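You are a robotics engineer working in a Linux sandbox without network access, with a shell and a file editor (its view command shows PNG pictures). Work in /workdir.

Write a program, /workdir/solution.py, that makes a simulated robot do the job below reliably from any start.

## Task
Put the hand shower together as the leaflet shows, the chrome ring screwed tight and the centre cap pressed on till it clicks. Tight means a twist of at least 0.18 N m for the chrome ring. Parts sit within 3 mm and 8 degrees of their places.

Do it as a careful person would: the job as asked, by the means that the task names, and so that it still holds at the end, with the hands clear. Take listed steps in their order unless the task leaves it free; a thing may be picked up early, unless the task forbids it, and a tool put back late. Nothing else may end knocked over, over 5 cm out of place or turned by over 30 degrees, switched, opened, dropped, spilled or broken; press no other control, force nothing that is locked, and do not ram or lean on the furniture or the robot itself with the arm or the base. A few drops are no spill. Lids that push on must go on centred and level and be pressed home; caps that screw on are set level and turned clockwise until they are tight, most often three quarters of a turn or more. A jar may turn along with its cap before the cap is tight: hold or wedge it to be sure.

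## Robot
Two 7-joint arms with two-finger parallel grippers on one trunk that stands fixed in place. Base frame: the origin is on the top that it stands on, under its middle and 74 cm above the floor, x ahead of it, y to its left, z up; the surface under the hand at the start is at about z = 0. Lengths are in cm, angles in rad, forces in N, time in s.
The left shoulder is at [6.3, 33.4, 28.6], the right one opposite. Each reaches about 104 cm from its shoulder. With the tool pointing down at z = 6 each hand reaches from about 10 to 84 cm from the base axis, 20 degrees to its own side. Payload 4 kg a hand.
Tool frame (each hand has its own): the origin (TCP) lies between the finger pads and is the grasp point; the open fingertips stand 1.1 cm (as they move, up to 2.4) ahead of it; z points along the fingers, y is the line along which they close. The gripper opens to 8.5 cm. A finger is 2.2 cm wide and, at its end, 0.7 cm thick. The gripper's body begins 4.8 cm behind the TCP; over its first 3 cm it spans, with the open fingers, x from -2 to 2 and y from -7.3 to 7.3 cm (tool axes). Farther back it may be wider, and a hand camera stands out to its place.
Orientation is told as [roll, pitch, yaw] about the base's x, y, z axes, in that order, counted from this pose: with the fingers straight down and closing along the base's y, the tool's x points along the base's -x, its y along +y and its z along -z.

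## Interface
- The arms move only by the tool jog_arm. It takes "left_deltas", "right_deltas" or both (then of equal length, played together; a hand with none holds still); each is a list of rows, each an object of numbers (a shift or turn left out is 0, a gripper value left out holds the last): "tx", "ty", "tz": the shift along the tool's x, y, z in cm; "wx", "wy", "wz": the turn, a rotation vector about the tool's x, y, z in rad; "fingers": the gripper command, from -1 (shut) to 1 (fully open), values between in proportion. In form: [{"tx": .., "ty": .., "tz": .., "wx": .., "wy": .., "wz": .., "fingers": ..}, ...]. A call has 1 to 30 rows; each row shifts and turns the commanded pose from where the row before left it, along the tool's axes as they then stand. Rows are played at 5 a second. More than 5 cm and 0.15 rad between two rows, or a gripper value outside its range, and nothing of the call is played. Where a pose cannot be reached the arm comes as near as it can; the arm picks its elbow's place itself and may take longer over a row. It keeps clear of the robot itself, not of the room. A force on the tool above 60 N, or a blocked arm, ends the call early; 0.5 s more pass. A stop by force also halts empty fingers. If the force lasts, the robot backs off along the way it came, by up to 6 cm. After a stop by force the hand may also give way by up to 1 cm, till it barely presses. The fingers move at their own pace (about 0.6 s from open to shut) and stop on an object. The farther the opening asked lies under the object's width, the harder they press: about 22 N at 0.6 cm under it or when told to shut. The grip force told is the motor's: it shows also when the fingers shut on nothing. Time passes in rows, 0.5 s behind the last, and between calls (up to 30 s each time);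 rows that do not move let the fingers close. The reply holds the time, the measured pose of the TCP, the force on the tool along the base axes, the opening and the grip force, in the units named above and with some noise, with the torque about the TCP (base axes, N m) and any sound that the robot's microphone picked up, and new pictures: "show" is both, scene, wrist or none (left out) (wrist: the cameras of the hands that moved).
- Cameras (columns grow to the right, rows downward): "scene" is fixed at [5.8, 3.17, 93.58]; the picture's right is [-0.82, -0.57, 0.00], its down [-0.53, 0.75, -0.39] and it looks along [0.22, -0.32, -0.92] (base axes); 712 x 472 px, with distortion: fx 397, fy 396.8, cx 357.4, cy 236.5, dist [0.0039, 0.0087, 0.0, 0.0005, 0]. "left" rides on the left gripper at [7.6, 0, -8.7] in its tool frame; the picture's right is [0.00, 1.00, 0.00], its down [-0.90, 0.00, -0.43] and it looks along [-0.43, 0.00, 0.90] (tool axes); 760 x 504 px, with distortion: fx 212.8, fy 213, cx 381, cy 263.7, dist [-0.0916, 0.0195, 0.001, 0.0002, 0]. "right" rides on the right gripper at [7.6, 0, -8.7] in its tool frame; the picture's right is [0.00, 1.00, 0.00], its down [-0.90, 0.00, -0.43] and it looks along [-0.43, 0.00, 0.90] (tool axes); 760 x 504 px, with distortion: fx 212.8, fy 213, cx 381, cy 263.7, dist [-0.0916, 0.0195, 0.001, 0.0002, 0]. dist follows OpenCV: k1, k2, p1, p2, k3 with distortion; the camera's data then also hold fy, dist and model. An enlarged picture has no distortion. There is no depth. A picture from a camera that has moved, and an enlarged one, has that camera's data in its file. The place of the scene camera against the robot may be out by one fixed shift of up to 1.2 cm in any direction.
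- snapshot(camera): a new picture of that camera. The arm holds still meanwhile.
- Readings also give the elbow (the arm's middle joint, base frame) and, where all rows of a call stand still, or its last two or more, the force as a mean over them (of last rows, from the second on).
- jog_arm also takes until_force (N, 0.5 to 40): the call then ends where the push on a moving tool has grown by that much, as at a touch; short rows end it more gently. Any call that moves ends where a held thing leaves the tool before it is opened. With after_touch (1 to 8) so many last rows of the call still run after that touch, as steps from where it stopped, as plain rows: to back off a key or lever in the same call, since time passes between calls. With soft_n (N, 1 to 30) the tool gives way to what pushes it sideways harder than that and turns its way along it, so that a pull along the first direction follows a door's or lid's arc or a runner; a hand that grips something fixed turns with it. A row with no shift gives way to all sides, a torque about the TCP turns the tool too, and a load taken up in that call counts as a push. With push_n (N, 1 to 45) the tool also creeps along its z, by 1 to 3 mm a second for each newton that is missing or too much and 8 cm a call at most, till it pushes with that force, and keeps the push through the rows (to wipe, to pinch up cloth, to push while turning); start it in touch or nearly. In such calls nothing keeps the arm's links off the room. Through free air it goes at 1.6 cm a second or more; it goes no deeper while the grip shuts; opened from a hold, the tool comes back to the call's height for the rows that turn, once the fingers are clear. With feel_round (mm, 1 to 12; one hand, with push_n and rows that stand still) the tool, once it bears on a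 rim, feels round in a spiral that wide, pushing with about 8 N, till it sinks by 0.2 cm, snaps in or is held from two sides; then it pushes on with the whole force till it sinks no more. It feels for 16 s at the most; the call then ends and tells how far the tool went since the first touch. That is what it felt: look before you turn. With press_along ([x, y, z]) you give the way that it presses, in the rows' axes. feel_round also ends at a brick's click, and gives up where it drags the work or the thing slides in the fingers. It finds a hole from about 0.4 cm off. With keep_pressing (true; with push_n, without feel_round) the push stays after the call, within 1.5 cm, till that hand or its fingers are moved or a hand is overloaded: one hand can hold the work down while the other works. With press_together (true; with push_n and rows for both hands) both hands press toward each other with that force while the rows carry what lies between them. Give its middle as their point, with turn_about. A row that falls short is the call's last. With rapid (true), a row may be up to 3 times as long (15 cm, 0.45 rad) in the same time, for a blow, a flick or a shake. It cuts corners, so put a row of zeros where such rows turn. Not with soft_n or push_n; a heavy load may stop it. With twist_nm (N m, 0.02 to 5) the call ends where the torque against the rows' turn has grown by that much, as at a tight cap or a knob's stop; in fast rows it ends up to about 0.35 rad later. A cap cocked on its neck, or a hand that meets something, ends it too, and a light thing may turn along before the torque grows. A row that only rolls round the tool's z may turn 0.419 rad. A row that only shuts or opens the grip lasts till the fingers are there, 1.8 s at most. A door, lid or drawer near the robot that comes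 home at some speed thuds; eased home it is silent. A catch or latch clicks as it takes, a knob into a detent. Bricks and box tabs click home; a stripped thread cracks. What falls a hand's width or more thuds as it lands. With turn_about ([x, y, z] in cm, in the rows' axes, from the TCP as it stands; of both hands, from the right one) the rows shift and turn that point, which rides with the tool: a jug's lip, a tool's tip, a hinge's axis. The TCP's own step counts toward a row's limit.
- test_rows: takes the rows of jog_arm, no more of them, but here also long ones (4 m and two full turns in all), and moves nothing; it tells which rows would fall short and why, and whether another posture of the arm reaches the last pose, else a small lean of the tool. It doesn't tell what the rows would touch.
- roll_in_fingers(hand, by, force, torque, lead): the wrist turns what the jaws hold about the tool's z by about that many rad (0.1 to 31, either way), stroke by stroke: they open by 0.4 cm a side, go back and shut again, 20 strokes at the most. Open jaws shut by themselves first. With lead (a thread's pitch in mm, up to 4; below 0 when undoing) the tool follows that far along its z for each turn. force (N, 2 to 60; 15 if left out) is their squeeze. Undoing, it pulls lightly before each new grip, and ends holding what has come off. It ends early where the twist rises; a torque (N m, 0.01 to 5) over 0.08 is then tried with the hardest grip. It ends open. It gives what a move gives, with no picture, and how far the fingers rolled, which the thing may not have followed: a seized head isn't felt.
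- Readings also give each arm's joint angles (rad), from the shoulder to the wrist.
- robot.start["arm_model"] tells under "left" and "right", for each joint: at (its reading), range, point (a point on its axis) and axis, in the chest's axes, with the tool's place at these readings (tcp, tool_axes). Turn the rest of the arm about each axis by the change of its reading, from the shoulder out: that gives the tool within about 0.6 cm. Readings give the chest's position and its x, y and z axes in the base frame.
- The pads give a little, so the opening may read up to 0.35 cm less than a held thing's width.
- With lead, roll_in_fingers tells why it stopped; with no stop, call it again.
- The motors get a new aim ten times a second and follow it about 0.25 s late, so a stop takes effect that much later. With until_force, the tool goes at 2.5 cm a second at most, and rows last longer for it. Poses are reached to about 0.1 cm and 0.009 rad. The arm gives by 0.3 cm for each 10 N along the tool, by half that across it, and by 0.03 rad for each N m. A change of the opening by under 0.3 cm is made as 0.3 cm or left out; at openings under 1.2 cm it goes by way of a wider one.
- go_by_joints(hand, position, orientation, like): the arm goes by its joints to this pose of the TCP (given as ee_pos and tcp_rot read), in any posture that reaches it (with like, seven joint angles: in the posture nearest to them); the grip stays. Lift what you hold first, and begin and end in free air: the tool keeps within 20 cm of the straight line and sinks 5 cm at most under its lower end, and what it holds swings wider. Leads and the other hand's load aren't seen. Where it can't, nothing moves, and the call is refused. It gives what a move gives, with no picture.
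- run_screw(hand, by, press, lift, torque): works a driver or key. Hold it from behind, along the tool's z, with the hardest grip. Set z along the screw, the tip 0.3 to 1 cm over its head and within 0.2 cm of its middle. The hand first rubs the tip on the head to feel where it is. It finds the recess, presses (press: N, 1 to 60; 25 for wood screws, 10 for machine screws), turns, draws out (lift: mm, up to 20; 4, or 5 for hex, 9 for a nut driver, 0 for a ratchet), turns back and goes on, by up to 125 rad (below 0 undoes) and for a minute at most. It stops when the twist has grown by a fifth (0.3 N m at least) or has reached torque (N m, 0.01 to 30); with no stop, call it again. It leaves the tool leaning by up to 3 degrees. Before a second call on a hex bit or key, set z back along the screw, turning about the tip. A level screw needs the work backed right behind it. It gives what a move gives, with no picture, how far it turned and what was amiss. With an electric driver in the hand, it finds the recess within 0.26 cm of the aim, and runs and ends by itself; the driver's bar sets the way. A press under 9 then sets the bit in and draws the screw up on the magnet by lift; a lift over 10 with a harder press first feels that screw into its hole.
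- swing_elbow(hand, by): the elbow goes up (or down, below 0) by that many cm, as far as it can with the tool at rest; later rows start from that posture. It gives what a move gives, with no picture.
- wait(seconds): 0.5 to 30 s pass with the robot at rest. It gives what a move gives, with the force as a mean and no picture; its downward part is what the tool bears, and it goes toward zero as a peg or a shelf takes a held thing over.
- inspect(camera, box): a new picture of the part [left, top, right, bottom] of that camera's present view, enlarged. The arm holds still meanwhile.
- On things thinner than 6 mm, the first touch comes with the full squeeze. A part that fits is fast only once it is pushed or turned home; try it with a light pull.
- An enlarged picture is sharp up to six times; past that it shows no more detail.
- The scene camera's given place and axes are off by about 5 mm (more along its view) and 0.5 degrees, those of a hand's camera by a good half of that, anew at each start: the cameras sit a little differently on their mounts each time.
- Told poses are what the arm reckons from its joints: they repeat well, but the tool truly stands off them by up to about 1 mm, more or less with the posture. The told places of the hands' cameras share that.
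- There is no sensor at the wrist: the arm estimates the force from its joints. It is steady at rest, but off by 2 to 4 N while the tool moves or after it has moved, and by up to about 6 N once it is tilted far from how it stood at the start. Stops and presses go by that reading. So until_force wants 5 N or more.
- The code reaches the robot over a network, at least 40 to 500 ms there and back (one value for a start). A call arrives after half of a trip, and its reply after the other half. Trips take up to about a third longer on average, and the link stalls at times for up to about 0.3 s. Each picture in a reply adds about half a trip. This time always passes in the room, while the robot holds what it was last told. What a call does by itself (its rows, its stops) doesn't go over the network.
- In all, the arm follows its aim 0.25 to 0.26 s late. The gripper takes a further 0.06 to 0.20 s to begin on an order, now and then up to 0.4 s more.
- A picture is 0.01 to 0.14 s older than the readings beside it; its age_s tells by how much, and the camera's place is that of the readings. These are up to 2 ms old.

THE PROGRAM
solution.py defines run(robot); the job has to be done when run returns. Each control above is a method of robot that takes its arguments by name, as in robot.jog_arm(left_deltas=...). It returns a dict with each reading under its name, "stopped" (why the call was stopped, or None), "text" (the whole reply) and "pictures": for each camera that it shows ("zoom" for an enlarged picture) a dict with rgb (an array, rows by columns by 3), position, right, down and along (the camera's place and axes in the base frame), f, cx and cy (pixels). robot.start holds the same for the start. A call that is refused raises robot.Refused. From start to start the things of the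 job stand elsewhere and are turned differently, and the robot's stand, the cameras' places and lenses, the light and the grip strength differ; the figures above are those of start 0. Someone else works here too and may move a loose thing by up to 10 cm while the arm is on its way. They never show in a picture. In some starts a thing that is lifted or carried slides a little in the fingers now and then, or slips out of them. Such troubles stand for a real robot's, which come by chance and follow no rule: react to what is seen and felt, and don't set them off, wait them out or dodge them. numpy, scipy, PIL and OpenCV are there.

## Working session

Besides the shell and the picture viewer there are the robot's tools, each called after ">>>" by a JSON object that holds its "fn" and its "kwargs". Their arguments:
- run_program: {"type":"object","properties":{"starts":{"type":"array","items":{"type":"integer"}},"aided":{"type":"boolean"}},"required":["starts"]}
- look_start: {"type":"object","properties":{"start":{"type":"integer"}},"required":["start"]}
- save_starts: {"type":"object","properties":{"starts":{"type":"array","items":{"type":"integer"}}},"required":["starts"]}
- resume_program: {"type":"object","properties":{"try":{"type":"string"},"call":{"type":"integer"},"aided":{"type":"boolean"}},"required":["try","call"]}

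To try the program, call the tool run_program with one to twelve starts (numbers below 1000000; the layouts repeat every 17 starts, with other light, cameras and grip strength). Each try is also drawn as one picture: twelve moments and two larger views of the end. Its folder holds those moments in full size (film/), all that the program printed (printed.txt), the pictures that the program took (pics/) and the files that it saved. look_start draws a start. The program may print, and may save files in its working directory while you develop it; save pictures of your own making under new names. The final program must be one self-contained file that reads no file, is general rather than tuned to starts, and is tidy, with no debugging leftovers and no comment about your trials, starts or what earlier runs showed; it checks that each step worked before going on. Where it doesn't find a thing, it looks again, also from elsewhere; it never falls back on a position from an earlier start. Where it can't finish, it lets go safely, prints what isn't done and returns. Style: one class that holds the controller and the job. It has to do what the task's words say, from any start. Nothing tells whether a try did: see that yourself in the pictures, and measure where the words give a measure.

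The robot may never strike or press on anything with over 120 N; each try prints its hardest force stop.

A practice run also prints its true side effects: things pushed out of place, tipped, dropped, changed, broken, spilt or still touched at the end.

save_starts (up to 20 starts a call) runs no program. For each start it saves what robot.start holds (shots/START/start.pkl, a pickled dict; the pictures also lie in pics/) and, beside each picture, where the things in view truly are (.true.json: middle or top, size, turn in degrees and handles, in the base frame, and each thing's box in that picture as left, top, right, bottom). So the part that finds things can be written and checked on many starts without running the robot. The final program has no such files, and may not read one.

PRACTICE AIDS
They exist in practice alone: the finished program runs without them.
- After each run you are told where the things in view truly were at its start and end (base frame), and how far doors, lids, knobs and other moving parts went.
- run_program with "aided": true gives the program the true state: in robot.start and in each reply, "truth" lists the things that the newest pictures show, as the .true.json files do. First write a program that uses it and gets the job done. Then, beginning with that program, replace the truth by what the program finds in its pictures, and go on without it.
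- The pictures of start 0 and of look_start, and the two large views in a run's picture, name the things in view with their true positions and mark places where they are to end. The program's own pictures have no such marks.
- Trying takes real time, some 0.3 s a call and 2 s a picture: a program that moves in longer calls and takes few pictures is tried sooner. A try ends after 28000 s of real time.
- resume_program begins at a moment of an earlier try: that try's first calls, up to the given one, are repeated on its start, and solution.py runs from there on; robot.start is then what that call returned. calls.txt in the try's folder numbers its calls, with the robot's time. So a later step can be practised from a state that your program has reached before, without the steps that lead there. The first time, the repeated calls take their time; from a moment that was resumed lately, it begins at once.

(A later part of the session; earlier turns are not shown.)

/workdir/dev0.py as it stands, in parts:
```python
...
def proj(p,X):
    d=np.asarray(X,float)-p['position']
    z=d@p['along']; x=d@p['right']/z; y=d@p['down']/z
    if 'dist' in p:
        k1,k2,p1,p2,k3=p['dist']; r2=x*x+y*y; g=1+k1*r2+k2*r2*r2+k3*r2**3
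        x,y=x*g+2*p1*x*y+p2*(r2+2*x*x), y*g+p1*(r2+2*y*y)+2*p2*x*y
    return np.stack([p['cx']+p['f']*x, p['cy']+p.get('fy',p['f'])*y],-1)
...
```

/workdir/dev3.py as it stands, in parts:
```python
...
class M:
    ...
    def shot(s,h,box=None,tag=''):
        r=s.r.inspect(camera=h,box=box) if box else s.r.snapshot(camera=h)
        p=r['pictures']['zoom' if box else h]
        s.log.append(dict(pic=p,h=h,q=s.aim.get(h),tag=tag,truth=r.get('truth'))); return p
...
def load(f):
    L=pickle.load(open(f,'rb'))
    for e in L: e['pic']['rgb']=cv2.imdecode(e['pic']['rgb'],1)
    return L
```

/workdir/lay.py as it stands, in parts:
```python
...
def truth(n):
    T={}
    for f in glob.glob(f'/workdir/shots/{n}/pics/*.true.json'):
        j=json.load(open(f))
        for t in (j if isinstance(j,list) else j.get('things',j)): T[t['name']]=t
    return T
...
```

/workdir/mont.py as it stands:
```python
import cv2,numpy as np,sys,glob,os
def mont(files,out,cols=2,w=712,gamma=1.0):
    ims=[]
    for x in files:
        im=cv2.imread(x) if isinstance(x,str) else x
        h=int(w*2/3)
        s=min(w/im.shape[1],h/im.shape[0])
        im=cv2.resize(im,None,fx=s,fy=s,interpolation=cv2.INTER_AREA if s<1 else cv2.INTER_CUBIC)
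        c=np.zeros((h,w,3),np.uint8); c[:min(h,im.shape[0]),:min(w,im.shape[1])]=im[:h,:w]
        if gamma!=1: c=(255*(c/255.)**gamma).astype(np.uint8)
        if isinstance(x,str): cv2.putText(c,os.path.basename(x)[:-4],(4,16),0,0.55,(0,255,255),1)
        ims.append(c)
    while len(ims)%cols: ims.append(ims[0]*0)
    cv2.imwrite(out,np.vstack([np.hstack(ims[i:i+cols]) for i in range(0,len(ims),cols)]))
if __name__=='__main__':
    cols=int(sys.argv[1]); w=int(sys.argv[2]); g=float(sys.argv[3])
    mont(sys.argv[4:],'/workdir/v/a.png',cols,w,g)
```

View /workdir/v/a.png

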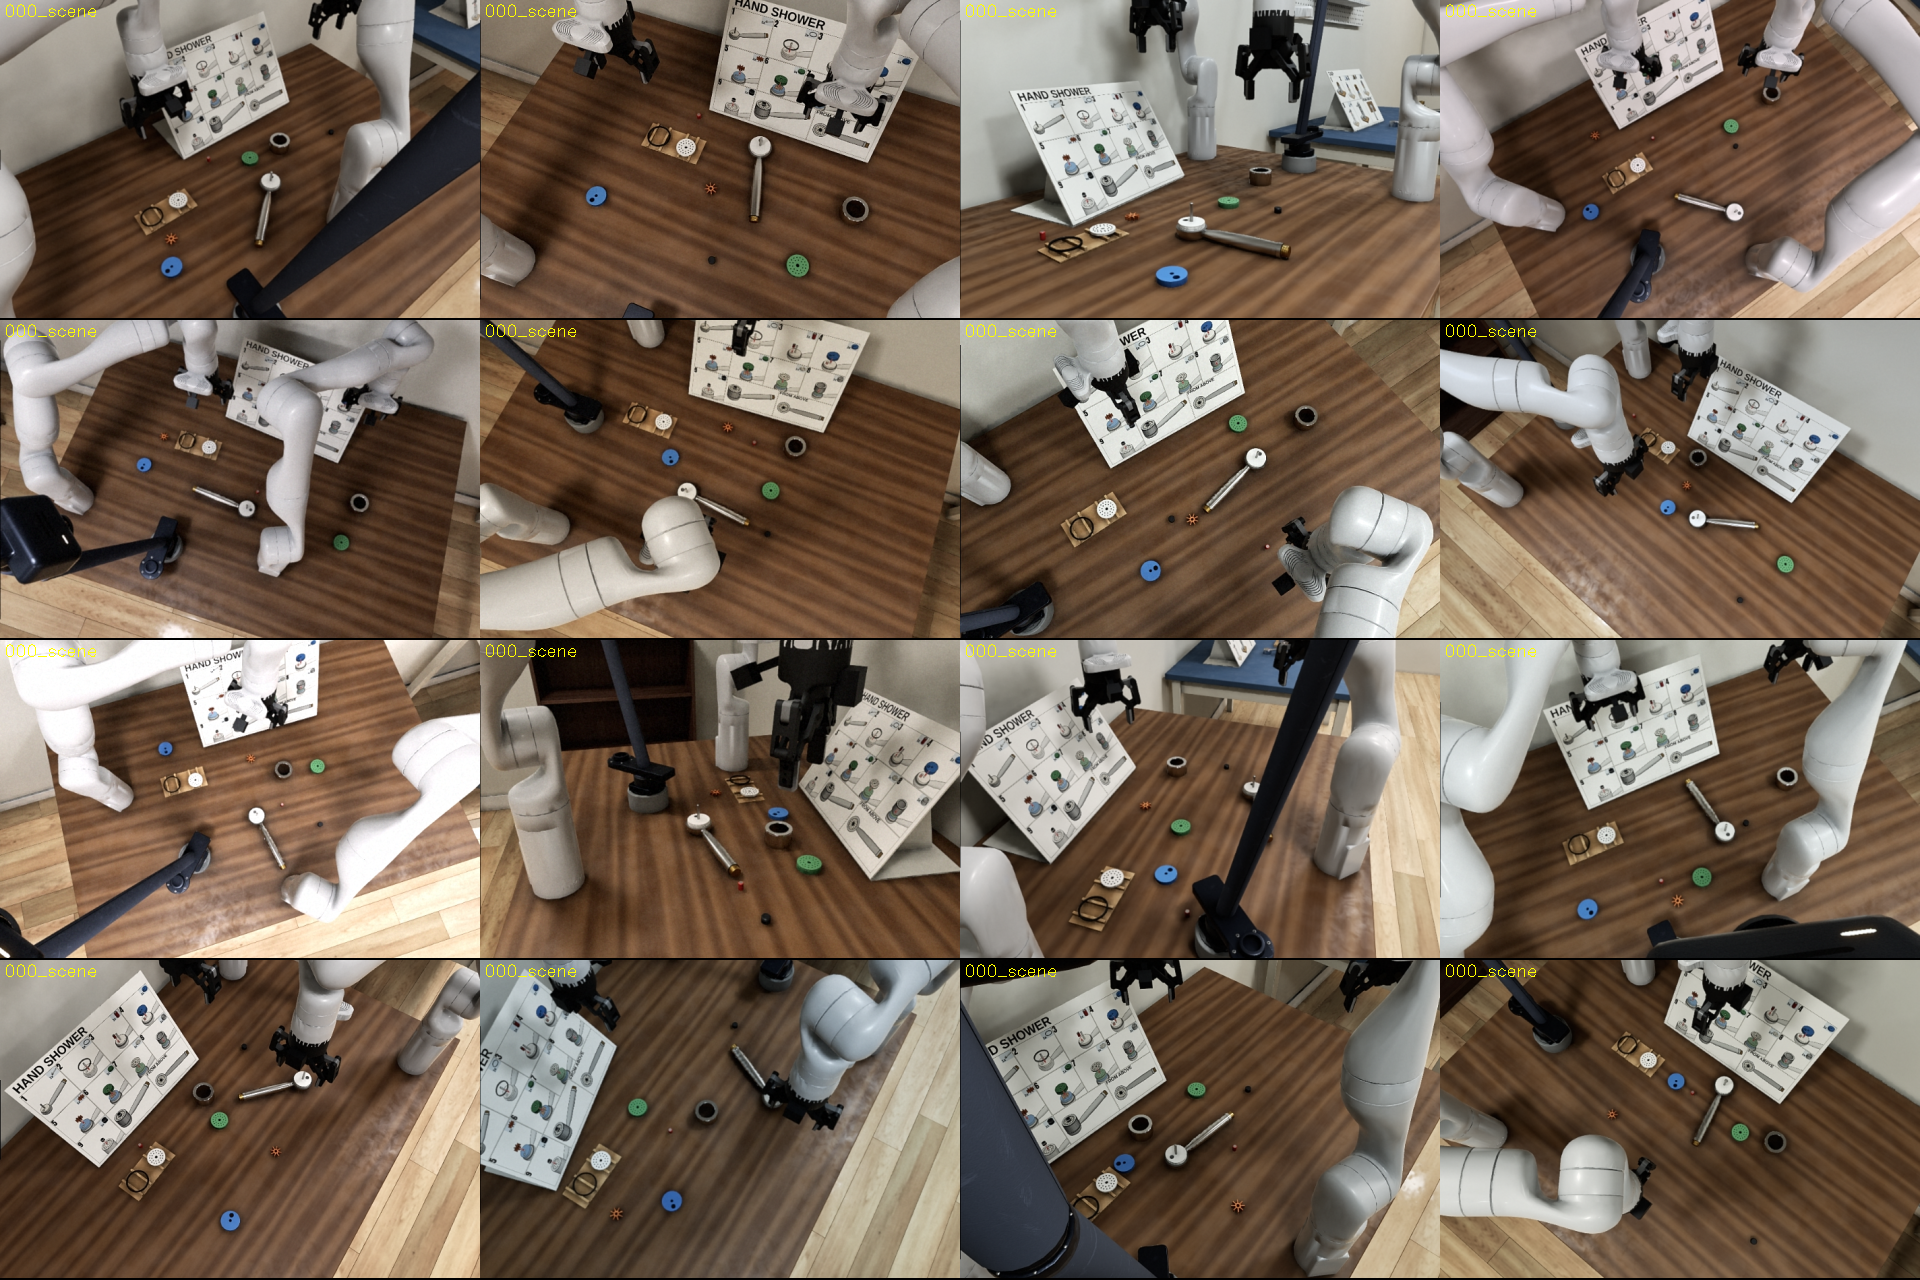

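```bash
cd /workdir && python - <<'EOF'
from dev3 import *
L=load('runs/023_start19/log.pkl'); ims=[]
for e in L[2:6]:
    p=e['pic']; im=np.ascontiguousarray(p['rgb'][:504,:760,::-1])
    for z in (0,5,10,15,20,30,40,50):
        a=np.linspace(0,6.28,40); uv=proj(p,np.stack([5*np.cos(a)-5,5*np.sin(a),z+0*a],1))
        if ((np.array([0,0,z])-p['position'])@p['along'])>6: cv2.polylines(im,[uv.astype(np.int32)],True,(0,255,255),1)
    ims.append(cv2.resize(im,(760,504)))
cv2.imwrite('v/a.png',np.vstack([np.hstack(ims[i:i+2]) for i in (0,2)]))
EOF
```

```text
(no output)
```

View /workdir/v/a.png

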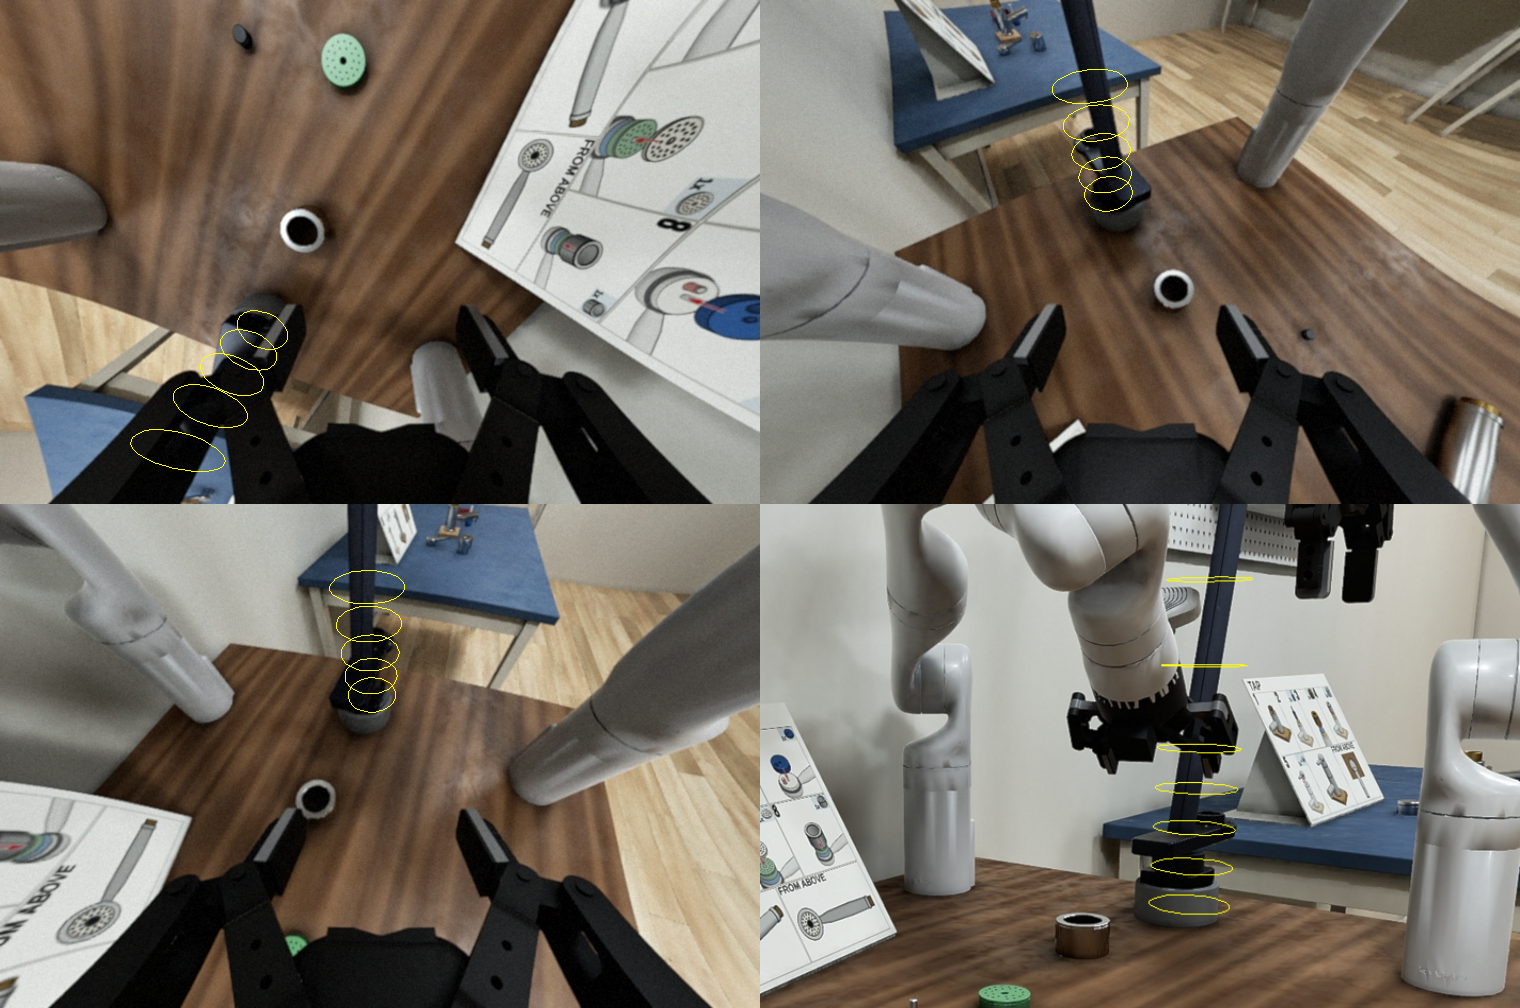

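```bash
cd /workdir && python - <<'EOF'
from dev3 import *
from lay import truth
ims=[]
def ortho(p,z=0):
    x,y=np.meshgrid(np.arange(110,-30,-.4),np.arange(80,-80,-.4),indexing='ij'); X=np.stack([x,y,0*x+z],-1)
    uv=proj(p,X).astype(np.float32); uv[(X-p['position'])@p['along']<5]=-1
    return cv2.remap(np.ascontiguousarray(p['rgb'][...,::-1]),uv[...,0],uv[...,1],1)
for n in range(17):
    best=None
    for m in (n,n+17):
        s=pickle.load(open(f'shots/{m}/start.pkl','rb')); p=s['pictures']['scene']
        if best is None or p['position'][2]>best['position'][2]: best=p
    im=ortho(best); t=truth(n)['leaflet']; c=np.array(t['centre']); a=np.radians(t['yaw']); u=np.array([np.cos(a),np.sin(a),0]); v=np.array([-u[1],u[0],0])
    P=lambda q:(int((80-q[1])/.4),int((110-q[0])/.4))
    cv2.line(im,P(c+21*u-9.65*v),P(c-21*u-9.65*v),(0,0,255),1); cv2.line(im,P(c+80*u+12*v),P(c-80*u+12*v),(0,255,0),1)
    for y in (33,-33): cv2.circle(im,P([6,y]),11,(255,0,0),1)
    cv2.putText(im,str(n),(5,20),0,.7,(0,255,255),2); ims.append(im)
ims+=[ims[0]*0]*3
cv2.imwrite('v/a.png',np.vstack([np.hstack(ims[i*5:i*5+5]) for i in range(4)]))
ims=[]
for n in (19,22,26,29):
    s=pickle.load(open(f'shots/{n}/start.pkl','rb')); p=s['pictures']['scene']; im=np.ascontiguousarray(p['rgb'][...,::-1])
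    t=truth(n)['leaflet']; c=np.array(t['centre'])*[1,1,0]; a=np.radians(t['yaw']); u=np.array([np.cos(a),np.sin(a),0]); v=np.array([-u[1],u[0],0])
    Q=np.array([c+21*i*u+d*v+[0,0,z] for i,d,z in((1,-9.65,0),(-1,-9.65,0),(-1,3.8,26.5),(1,3.8,26.5))])
    cv2.polylines(im,[proj(p,Q).astype(np.int32)],True,(0,0,255),1); ims.append(cv2.resize(im,(712,472)))
cv2.imwrite('v/b.png',np.vstack([np.hstack(ims[i:i+2]) for i in (0,2)]))
EOF
```

```text
(no output)
```

View /workdir/v/a.png

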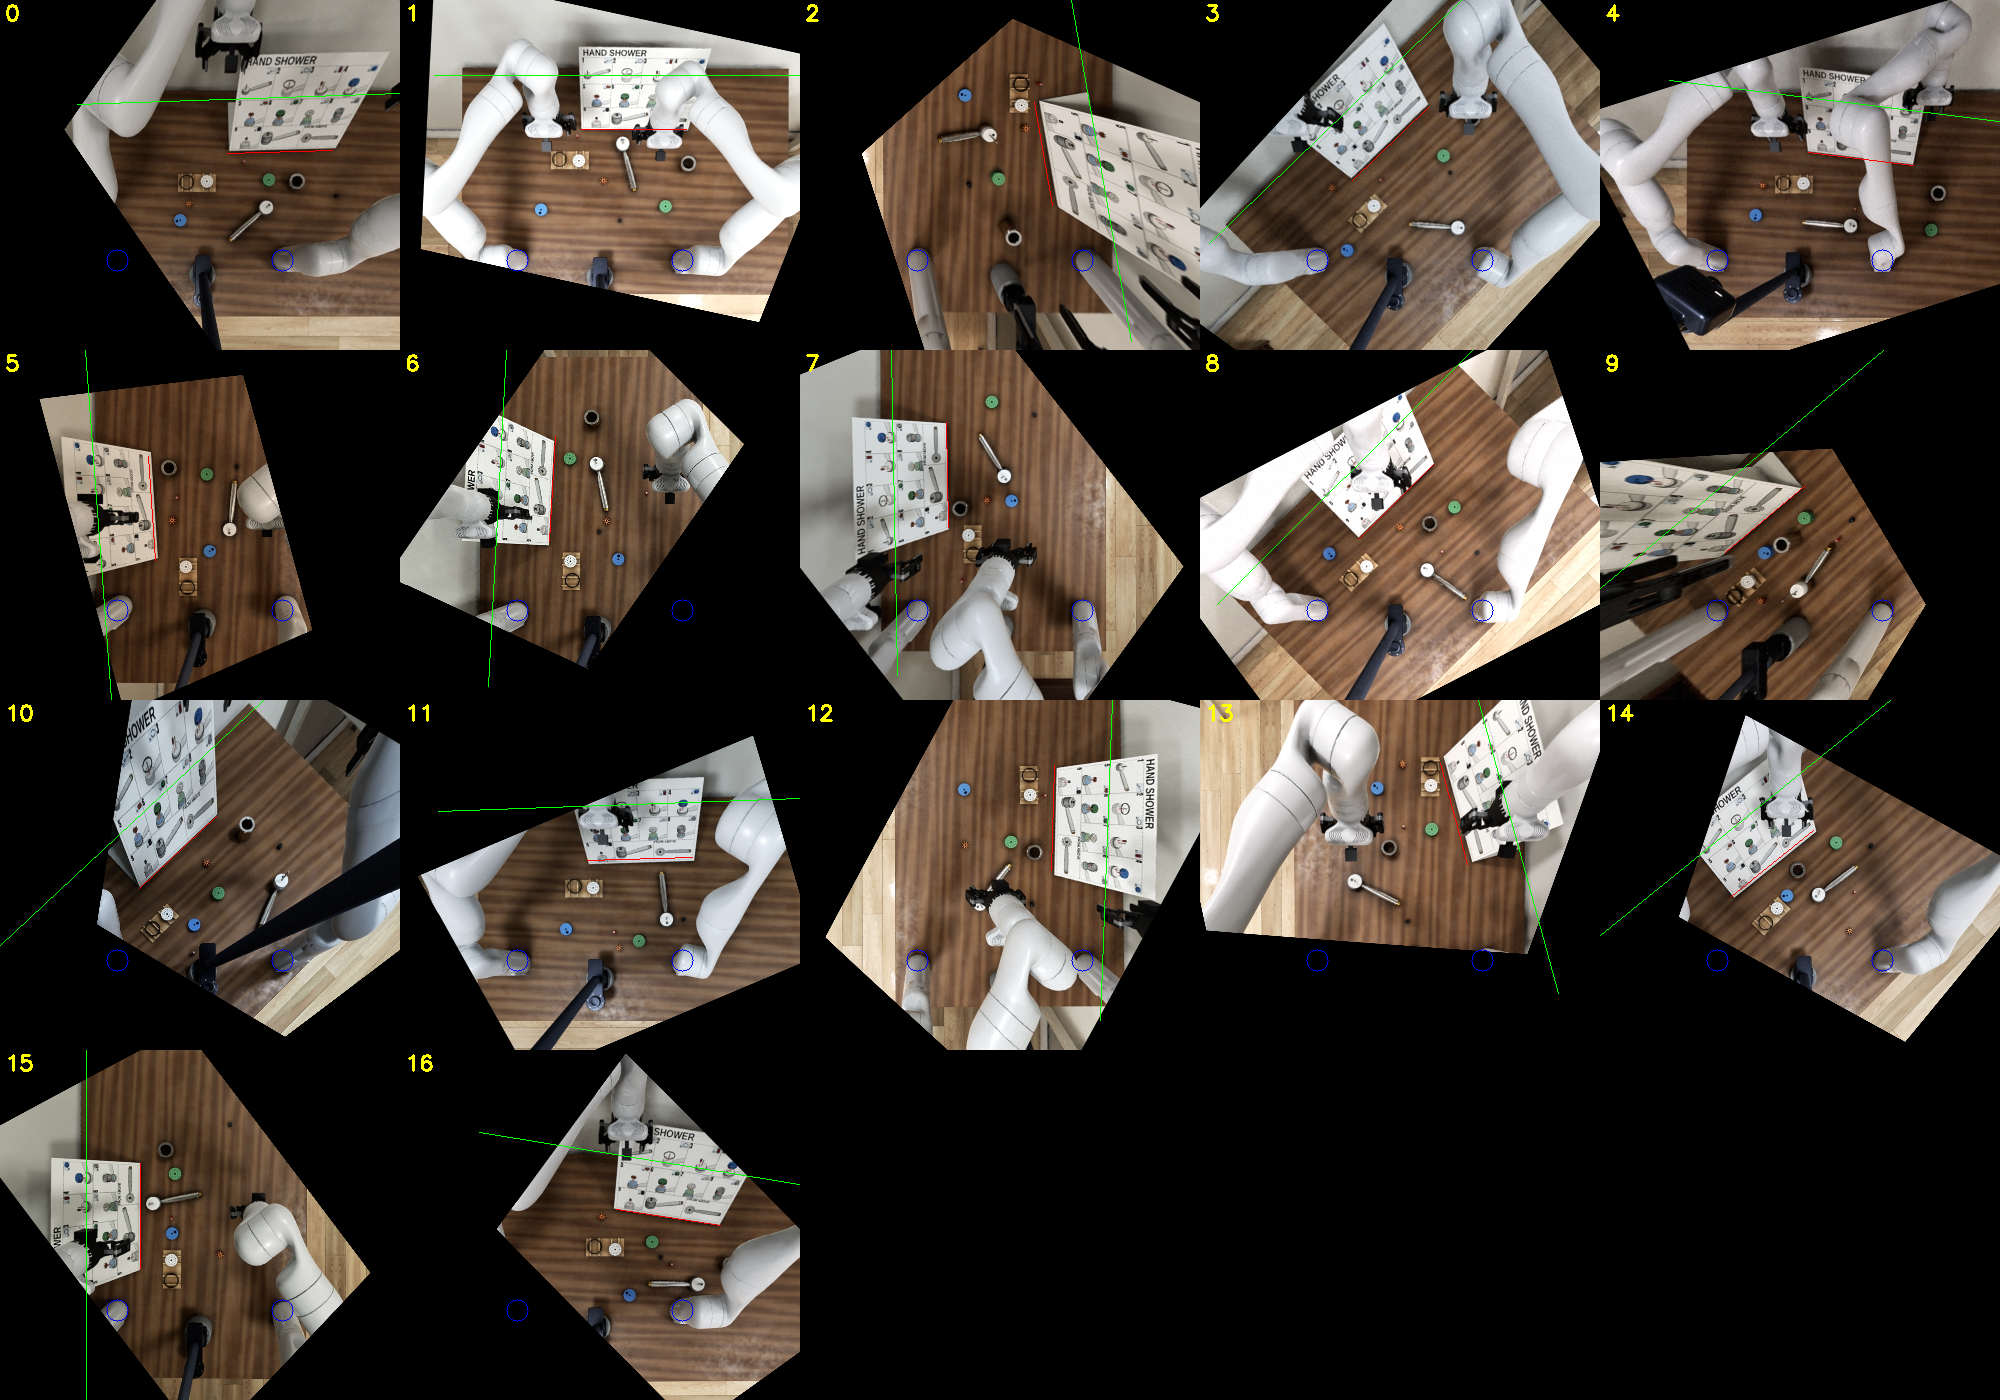

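View /workdir/v/b.png

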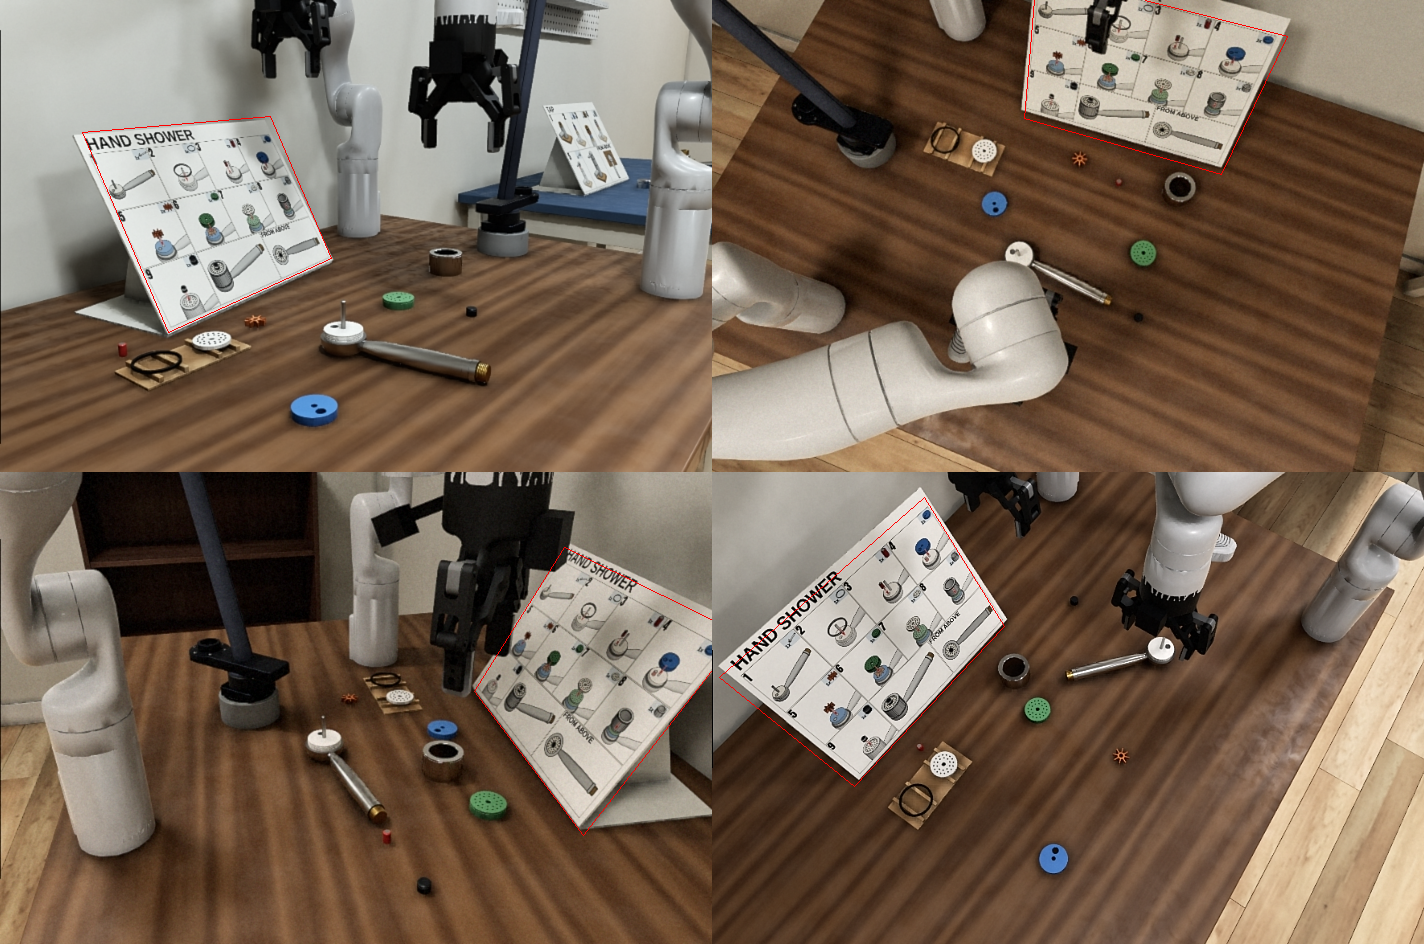

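```bash
cd /workdir && python - <<'EOF'
from dev3 import *
from lay import truth
import collections
S=collections.defaultdict(list)
def samp(p,X):
    uv=proj(p,X); H,W=p['rgb'].shape[:2]; ok=((X-p['position'])@p['along']>5)&(uv[:,0]>0)&(uv[:,0]<W-1)&(uv[:,1]>0)&(uv[:,1]<H-1)
    uv=uv[ok].round().astype(int); return p['rgb'][uv[:,1],uv[:,0]].astype(float)+4
def f(c): return np.array([np.log(c.mean(-1)),np.log(c[...,0]/c[...,1]),np.log(c[...,1]/c[...,2])]).T
rng=np.random.default_rng(0)
for n in range(34):
    s=pickle.load(open(f'shots/{n}/start.pkl','rb')); T=truth(n)
    t=T['leaflet']; c=np.array(t['centre'])*[1,1,0]; a=np.radians(t['yaw']); u=np.array([np.cos(a),np.sin(a),0]); v=np.array([-u[1],u[0],0])
    for cam in('left','right'):
        p=s['pictures'][cam]
        k=rng.random((500,2)); face=f(samp(p,c+(k[:,:1]*40-20)*u+(-9.65+15.3*k[:,1:])*v+k[:,1:]*[0,0,26.5]))
        tab=f(samp(p,c+(k[:,:1]*70-35)*u+(-12-35*k[:,1:])*v))
        face=face[face[:,0]>4.4]; tab=tab[(tab[:,0]>3.5)&(tab[:,1]>.1)]
        if len(face)>60 and len(tab)>60:
            S['face'].append(np.median(face,0)); S['table'].append(np.median(tab,0)); S['diff'].append(S['table'][-1]-S['face'][-1])
for k,v in S.items(): print(k,len(v),'\n',np.percentile(v,[0,10,50,90,100],axis=0).round(2).T)
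EOF
python mont.py 4 480 1 $(for n in 17 18 19 20 21 22 23 24; do echo shots/$n/pics/000_left.png shots/$n/pics/000_right.png; done)
```

```text
face 68 
 [[ 5.09  5.2   5.33  5.44  5.5 ]
 [-0.05 -0.03  0.    0.03  0.08]
 [-0.03 -0.    0.03  0.06  0.1 ]]
table 68 
 [[3.92 4.06 4.38 4.6  4.86]
 [0.19 0.23 0.29 0.36 0.44]
 [0.16 0.22 0.3  0.39 0.48]]
diff 68 
 [[-1.24 -1.16 -0.94 -0.79 -0.62]
 [ 0.22  0.23  0.29  0.34  0.37]
 [ 0.18  0.2   0.28  0.35  0.39]]
```

View /workdir/v/a.png

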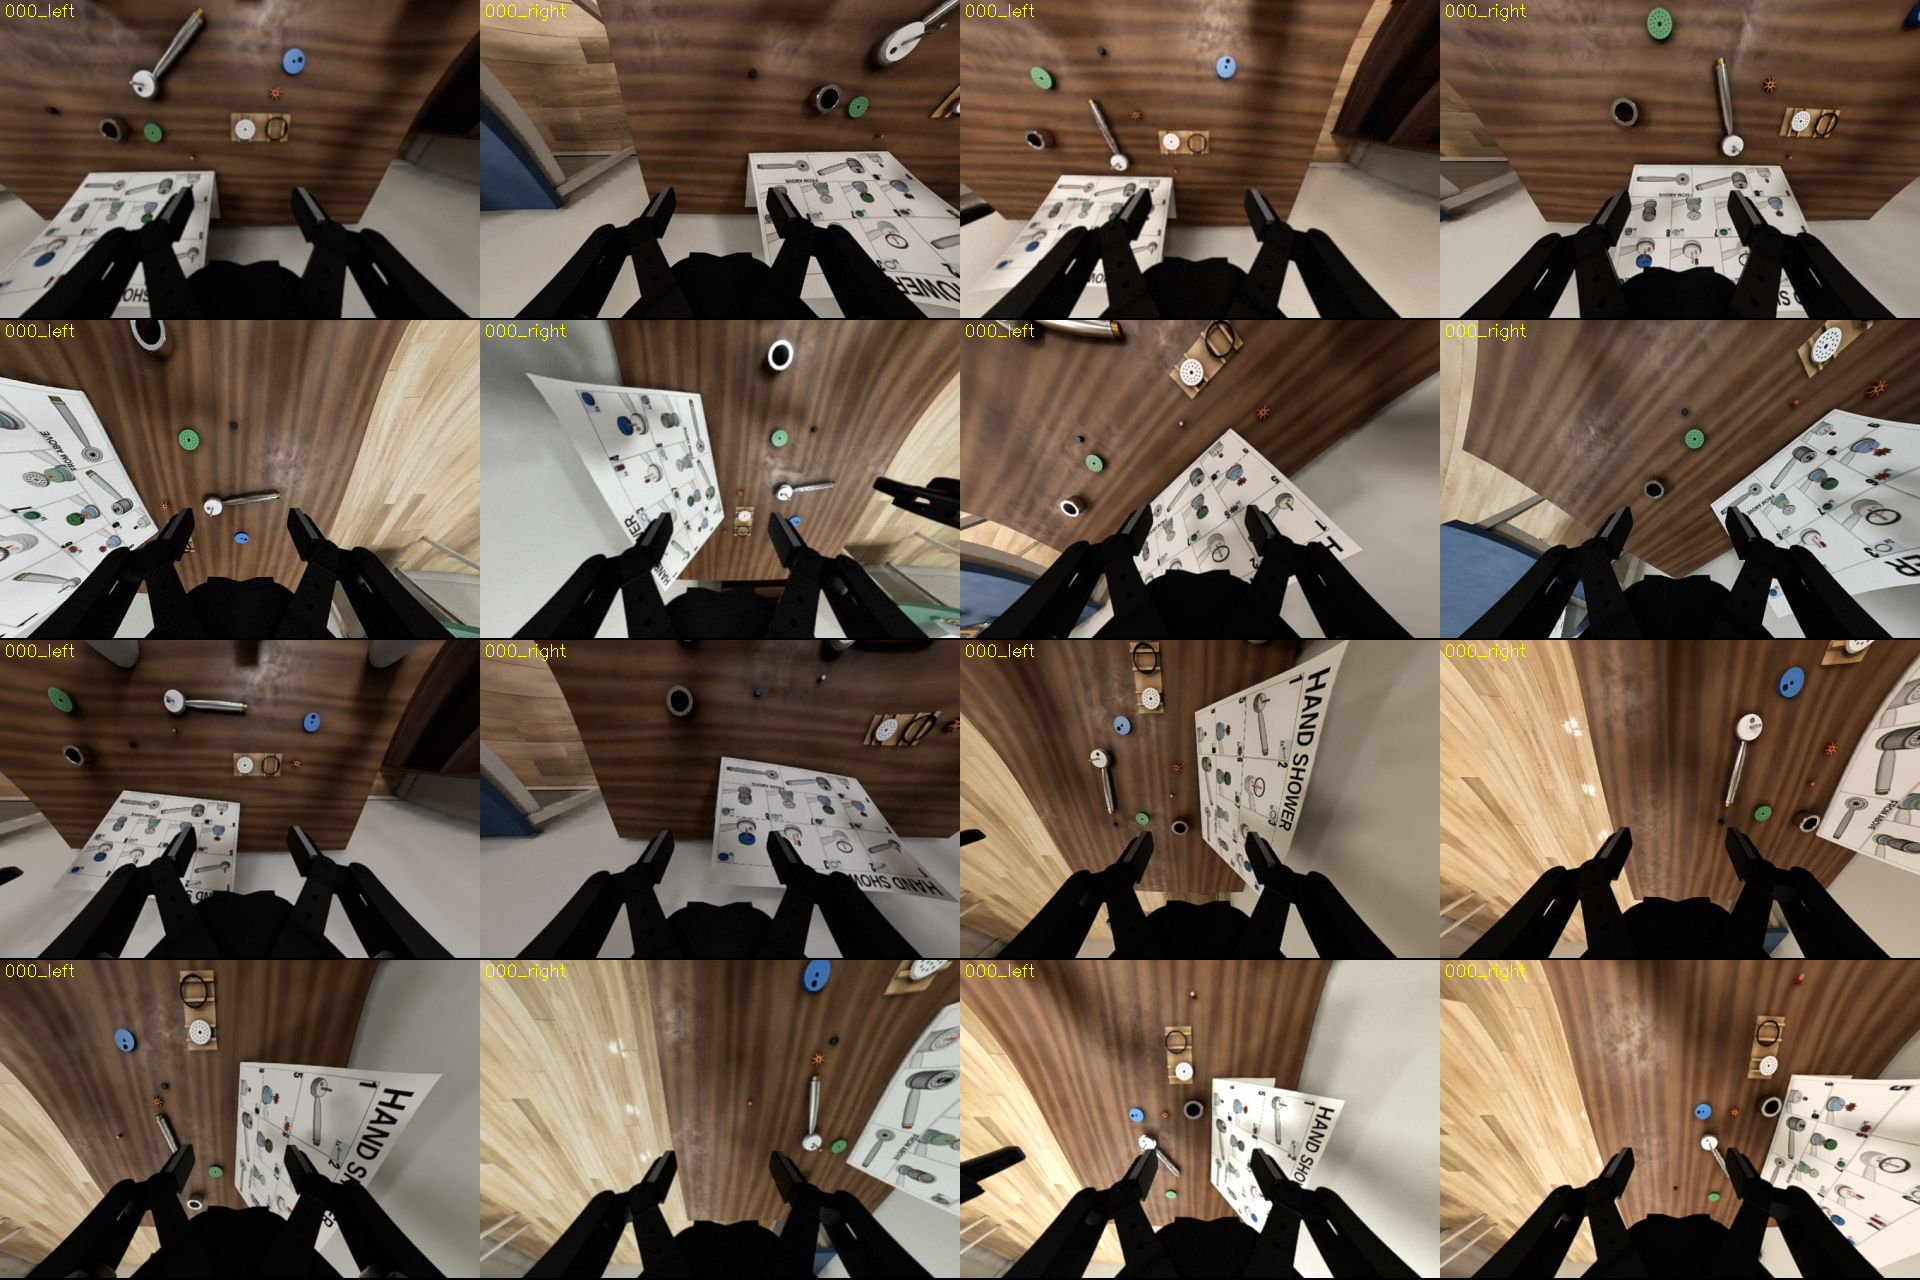

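```bash
cd /workdir && python - <<'EOF'
from dev3 import *
from lay import truth
import collections
S=collections.defaultdict(list); crops=collections.defaultdict(list)
def f(c): return np.array([np.log(c.mean(-1)),np.log(c[...,0]/c[...,1]),np.log(c[...,1]/c[...,2])]).T
B={'seal ring':(2.72,1.4),'inlet strainer':(.3,.9),'diverter disc':(2.0,1),'pulse wheel':(.55,.9),'spray chamber':(2.1,1.3),'nozzle plate':(2.1,1.5),'chrome ring':(1.,3.7),'centre cap':(.4,1.1),'shower handle':(2.1,3)}
for n in range(34):
    s=pickle.load(open(f'shots/{n}/start.pkl','rb')); T=truth(n)
    for cam in('left','right'):
        p=s['pictures'][cam]
        for k,(r,z) in B.items():
            c=np.array(T[k]['centre']); c[2]=z; a=np.radians(T[k]['yaw'])
            if k=='shower handle': c-=8.05*np.array([np.cos(a),np.sin(a),0])
            uv=proj(p,c); d=c-p['position']
            if d@p['along']<5 or not(20<uv[0]<740 and 15<uv[1]<280) or np.hypot(*d[:2])>-d[2]*.9: continue
            t=np.linspace(0,6.28,20); uv=proj(p,c+r*np.stack([np.cos(t),np.sin(t),0*t],1)).round().astype(int).clip(0,[759,503])
            S[k].append(np.median(f(p['rgb'][uv[:,1],uv[:,0]]+4.),0))
            x,y=np.meshgrid(np.linspace(-4.5,4.5,90),np.linspace(-4.5,4.5,90)); uv=proj(p,c+np.stack([x,y,0*x],-1)).astype(np.float32)
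            crops[k].append(cv2.remap(np.ascontiguousarray(p['rgb'][...,::-1]),uv[...,0],uv[...,1],2))
for k,v in S.items(): print(k,len(v),np.percentile(v,[0,10,50,90,100],axis=0).round(2).T.tolist())
cv2.imwrite('v/a.png',np.vstack([np.hstack((v+[v[0]*0]*20)[:20]) for v in crops.values()]))
EOF
```

```text
seal ring 24 [[2.97, 3.13, 3.93, 4.35, 4.56], [0.14, 0.19, 0.25, 0.35, 0.4], [0.19, 0.24, 0.33, 0.46, 0.6]]
inlet strainer 41 [[3.21, 3.78, 4.45, 5.03, 5.23], [0.13, 0.16, 0.41, 0.91, 1.32], [0.0, 0.03, 0.12, 0.3, 0.41]]
pulse wheel 35 [[3.96, 4.17, 4.54, 4.79, 4.85], [0.34, 0.41, 0.49, 0.64, 0.73], [0.26, 0.3, 0.43, 0.55, 0.67]]
spray chamber 39 [[4.13, 4.5, 4.8, 5.06, 5.16], [-0.48, -0.44, -0.36, -0.25, -0.18], [0.17, 0.21, 0.31, 0.39, 0.42]]
nozzle plate 29 [[5.11, 5.22, 5.39, 5.51, 5.55], [-0.02, -0.0, 0.01, 0.05, 0.08], [0.0, 0.01, 0.03, 0.06, 0.13]]
chrome ring 37 [[1.39, 1.81, 2.16, 3.0, 4.38], [0.0, 0.08, 0.25, 0.57, 0.61], [0.0, 0.0, 0.15, 0.42, 0.64]]
shower handle 33 [[5.02, 5.2, 5.41, 5.51, 5.55], [-0.05, -0.03, 0.0, 0.03, 0.06], [-0.02, -0.0, 0.02, 0.05, 0.07]]
centre cap 43 [[2.48, 3.14, 3.7, 4.51, 5.11], [-0.09, -0.05, 0.04, 0.25, 0.29], [-0.12, -0.07, 0.02, 0.25, 0.3]]
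diverter disc 26 [[4.46, 4.72, 4.93, 5.16, 5.32], [-0.57, -0.5, -0.39, -0.24, -0.16], [-0.44, -0.43, -0.34, -0.21, -0.15]]
```

View /workdir/v/a.png

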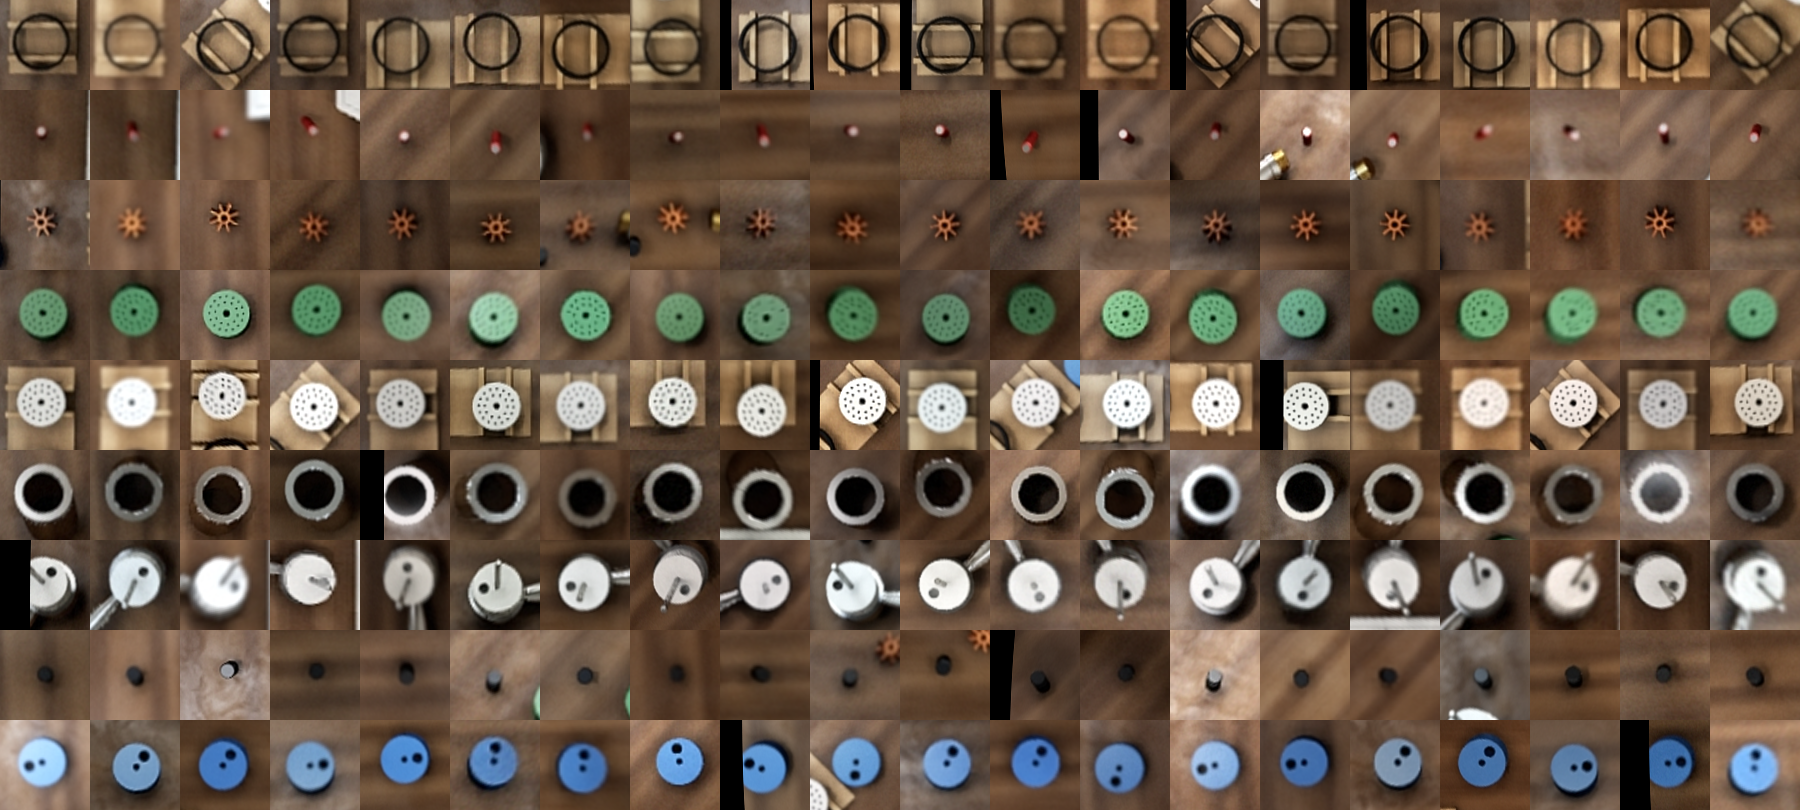

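```bash
cd /workdir && python - <<'EOF'
import pickle,cv2,numpy as np
L=pickle.load(open('runs/012_start5/log.pkl','rb'))
print([(i,e['tag']) for i,e in enumerate(L)])
sel=[e for e in L if e['tag'] in('seal ring','seal ring gripped','seal ring above','seal ring left','inlet strainer gripped','inlet strainer above','inlet strainer left','diverter disc above','pulse wheel gripped','pulse wheel above','spray chamber above','nozzle plate above')]
ims=[]
for e in sel:
    im=((e['pic']['rgb'][:504,:760,::-1]/255.)**.7*255).astype(np.uint8); im=cv2.resize(im,(640,424)); cv2.putText(im,e['tag'],(5,20),0,.6,(0,255,255),1); ims.append(im)
cv2.imwrite('v/a.png',np.vstack([np.hstack(ims[i:i+3]) for i in (0,3,6,9)]))
EOF
```

```text
[(0, 'seal ring'), (1, 'seal ring gripped'), (2, 'seal ring lifted'), (3, 'head'), (4, 'seal ring above'), (5, 'seal ring down'), (6, 'seal ring left'), (7, 'inlet strainer'), (8, 'inlet strainer gripped'), (9, 'inlet strainer lifted'), (10, 'head'), (11, 'inlet strainer above'), (12, 'inlet strainer down'), (13, 'inlet strainer left'), (14, 'diverter disc'), (15, 'diverter disc gripped'), (16, 'diverter disc lifted'), (17, 'head'), (18, 'diverter disc above'), (19, 'diverter disc down'), (20, 'diverter disc left'), (21, 'pulse wheel'), (22, 'pulse wheel gripped'), (23, 'pulse wheel lifted'), (24, 'head'), (25, 'pulse wheel above'), (26, 'pulse wheel down'), (27, 'pulse wheel left'), (28, 'spray chamber'), (29, 'spray chamber gripped'), (30, 'spray chamber lifted'), (31, 'head'), (32, 'spray chamber above'), (33, 'spray chamber down'), (34, 'spray chamber left'), (35, 'nozzle plate'), (36, 'nozzle plate gripped'), (37, 'nozzle plate lifted'), (38, 'head'), (39, 'nozzle plate above'), (40, 'nozzle plate down'), (41, 'nozzle plate left'), (42, 'chrome ring'),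 (43, 'chrome ring gripped'), (44, 'chrome ring lifted'), (45, 'head')]
```

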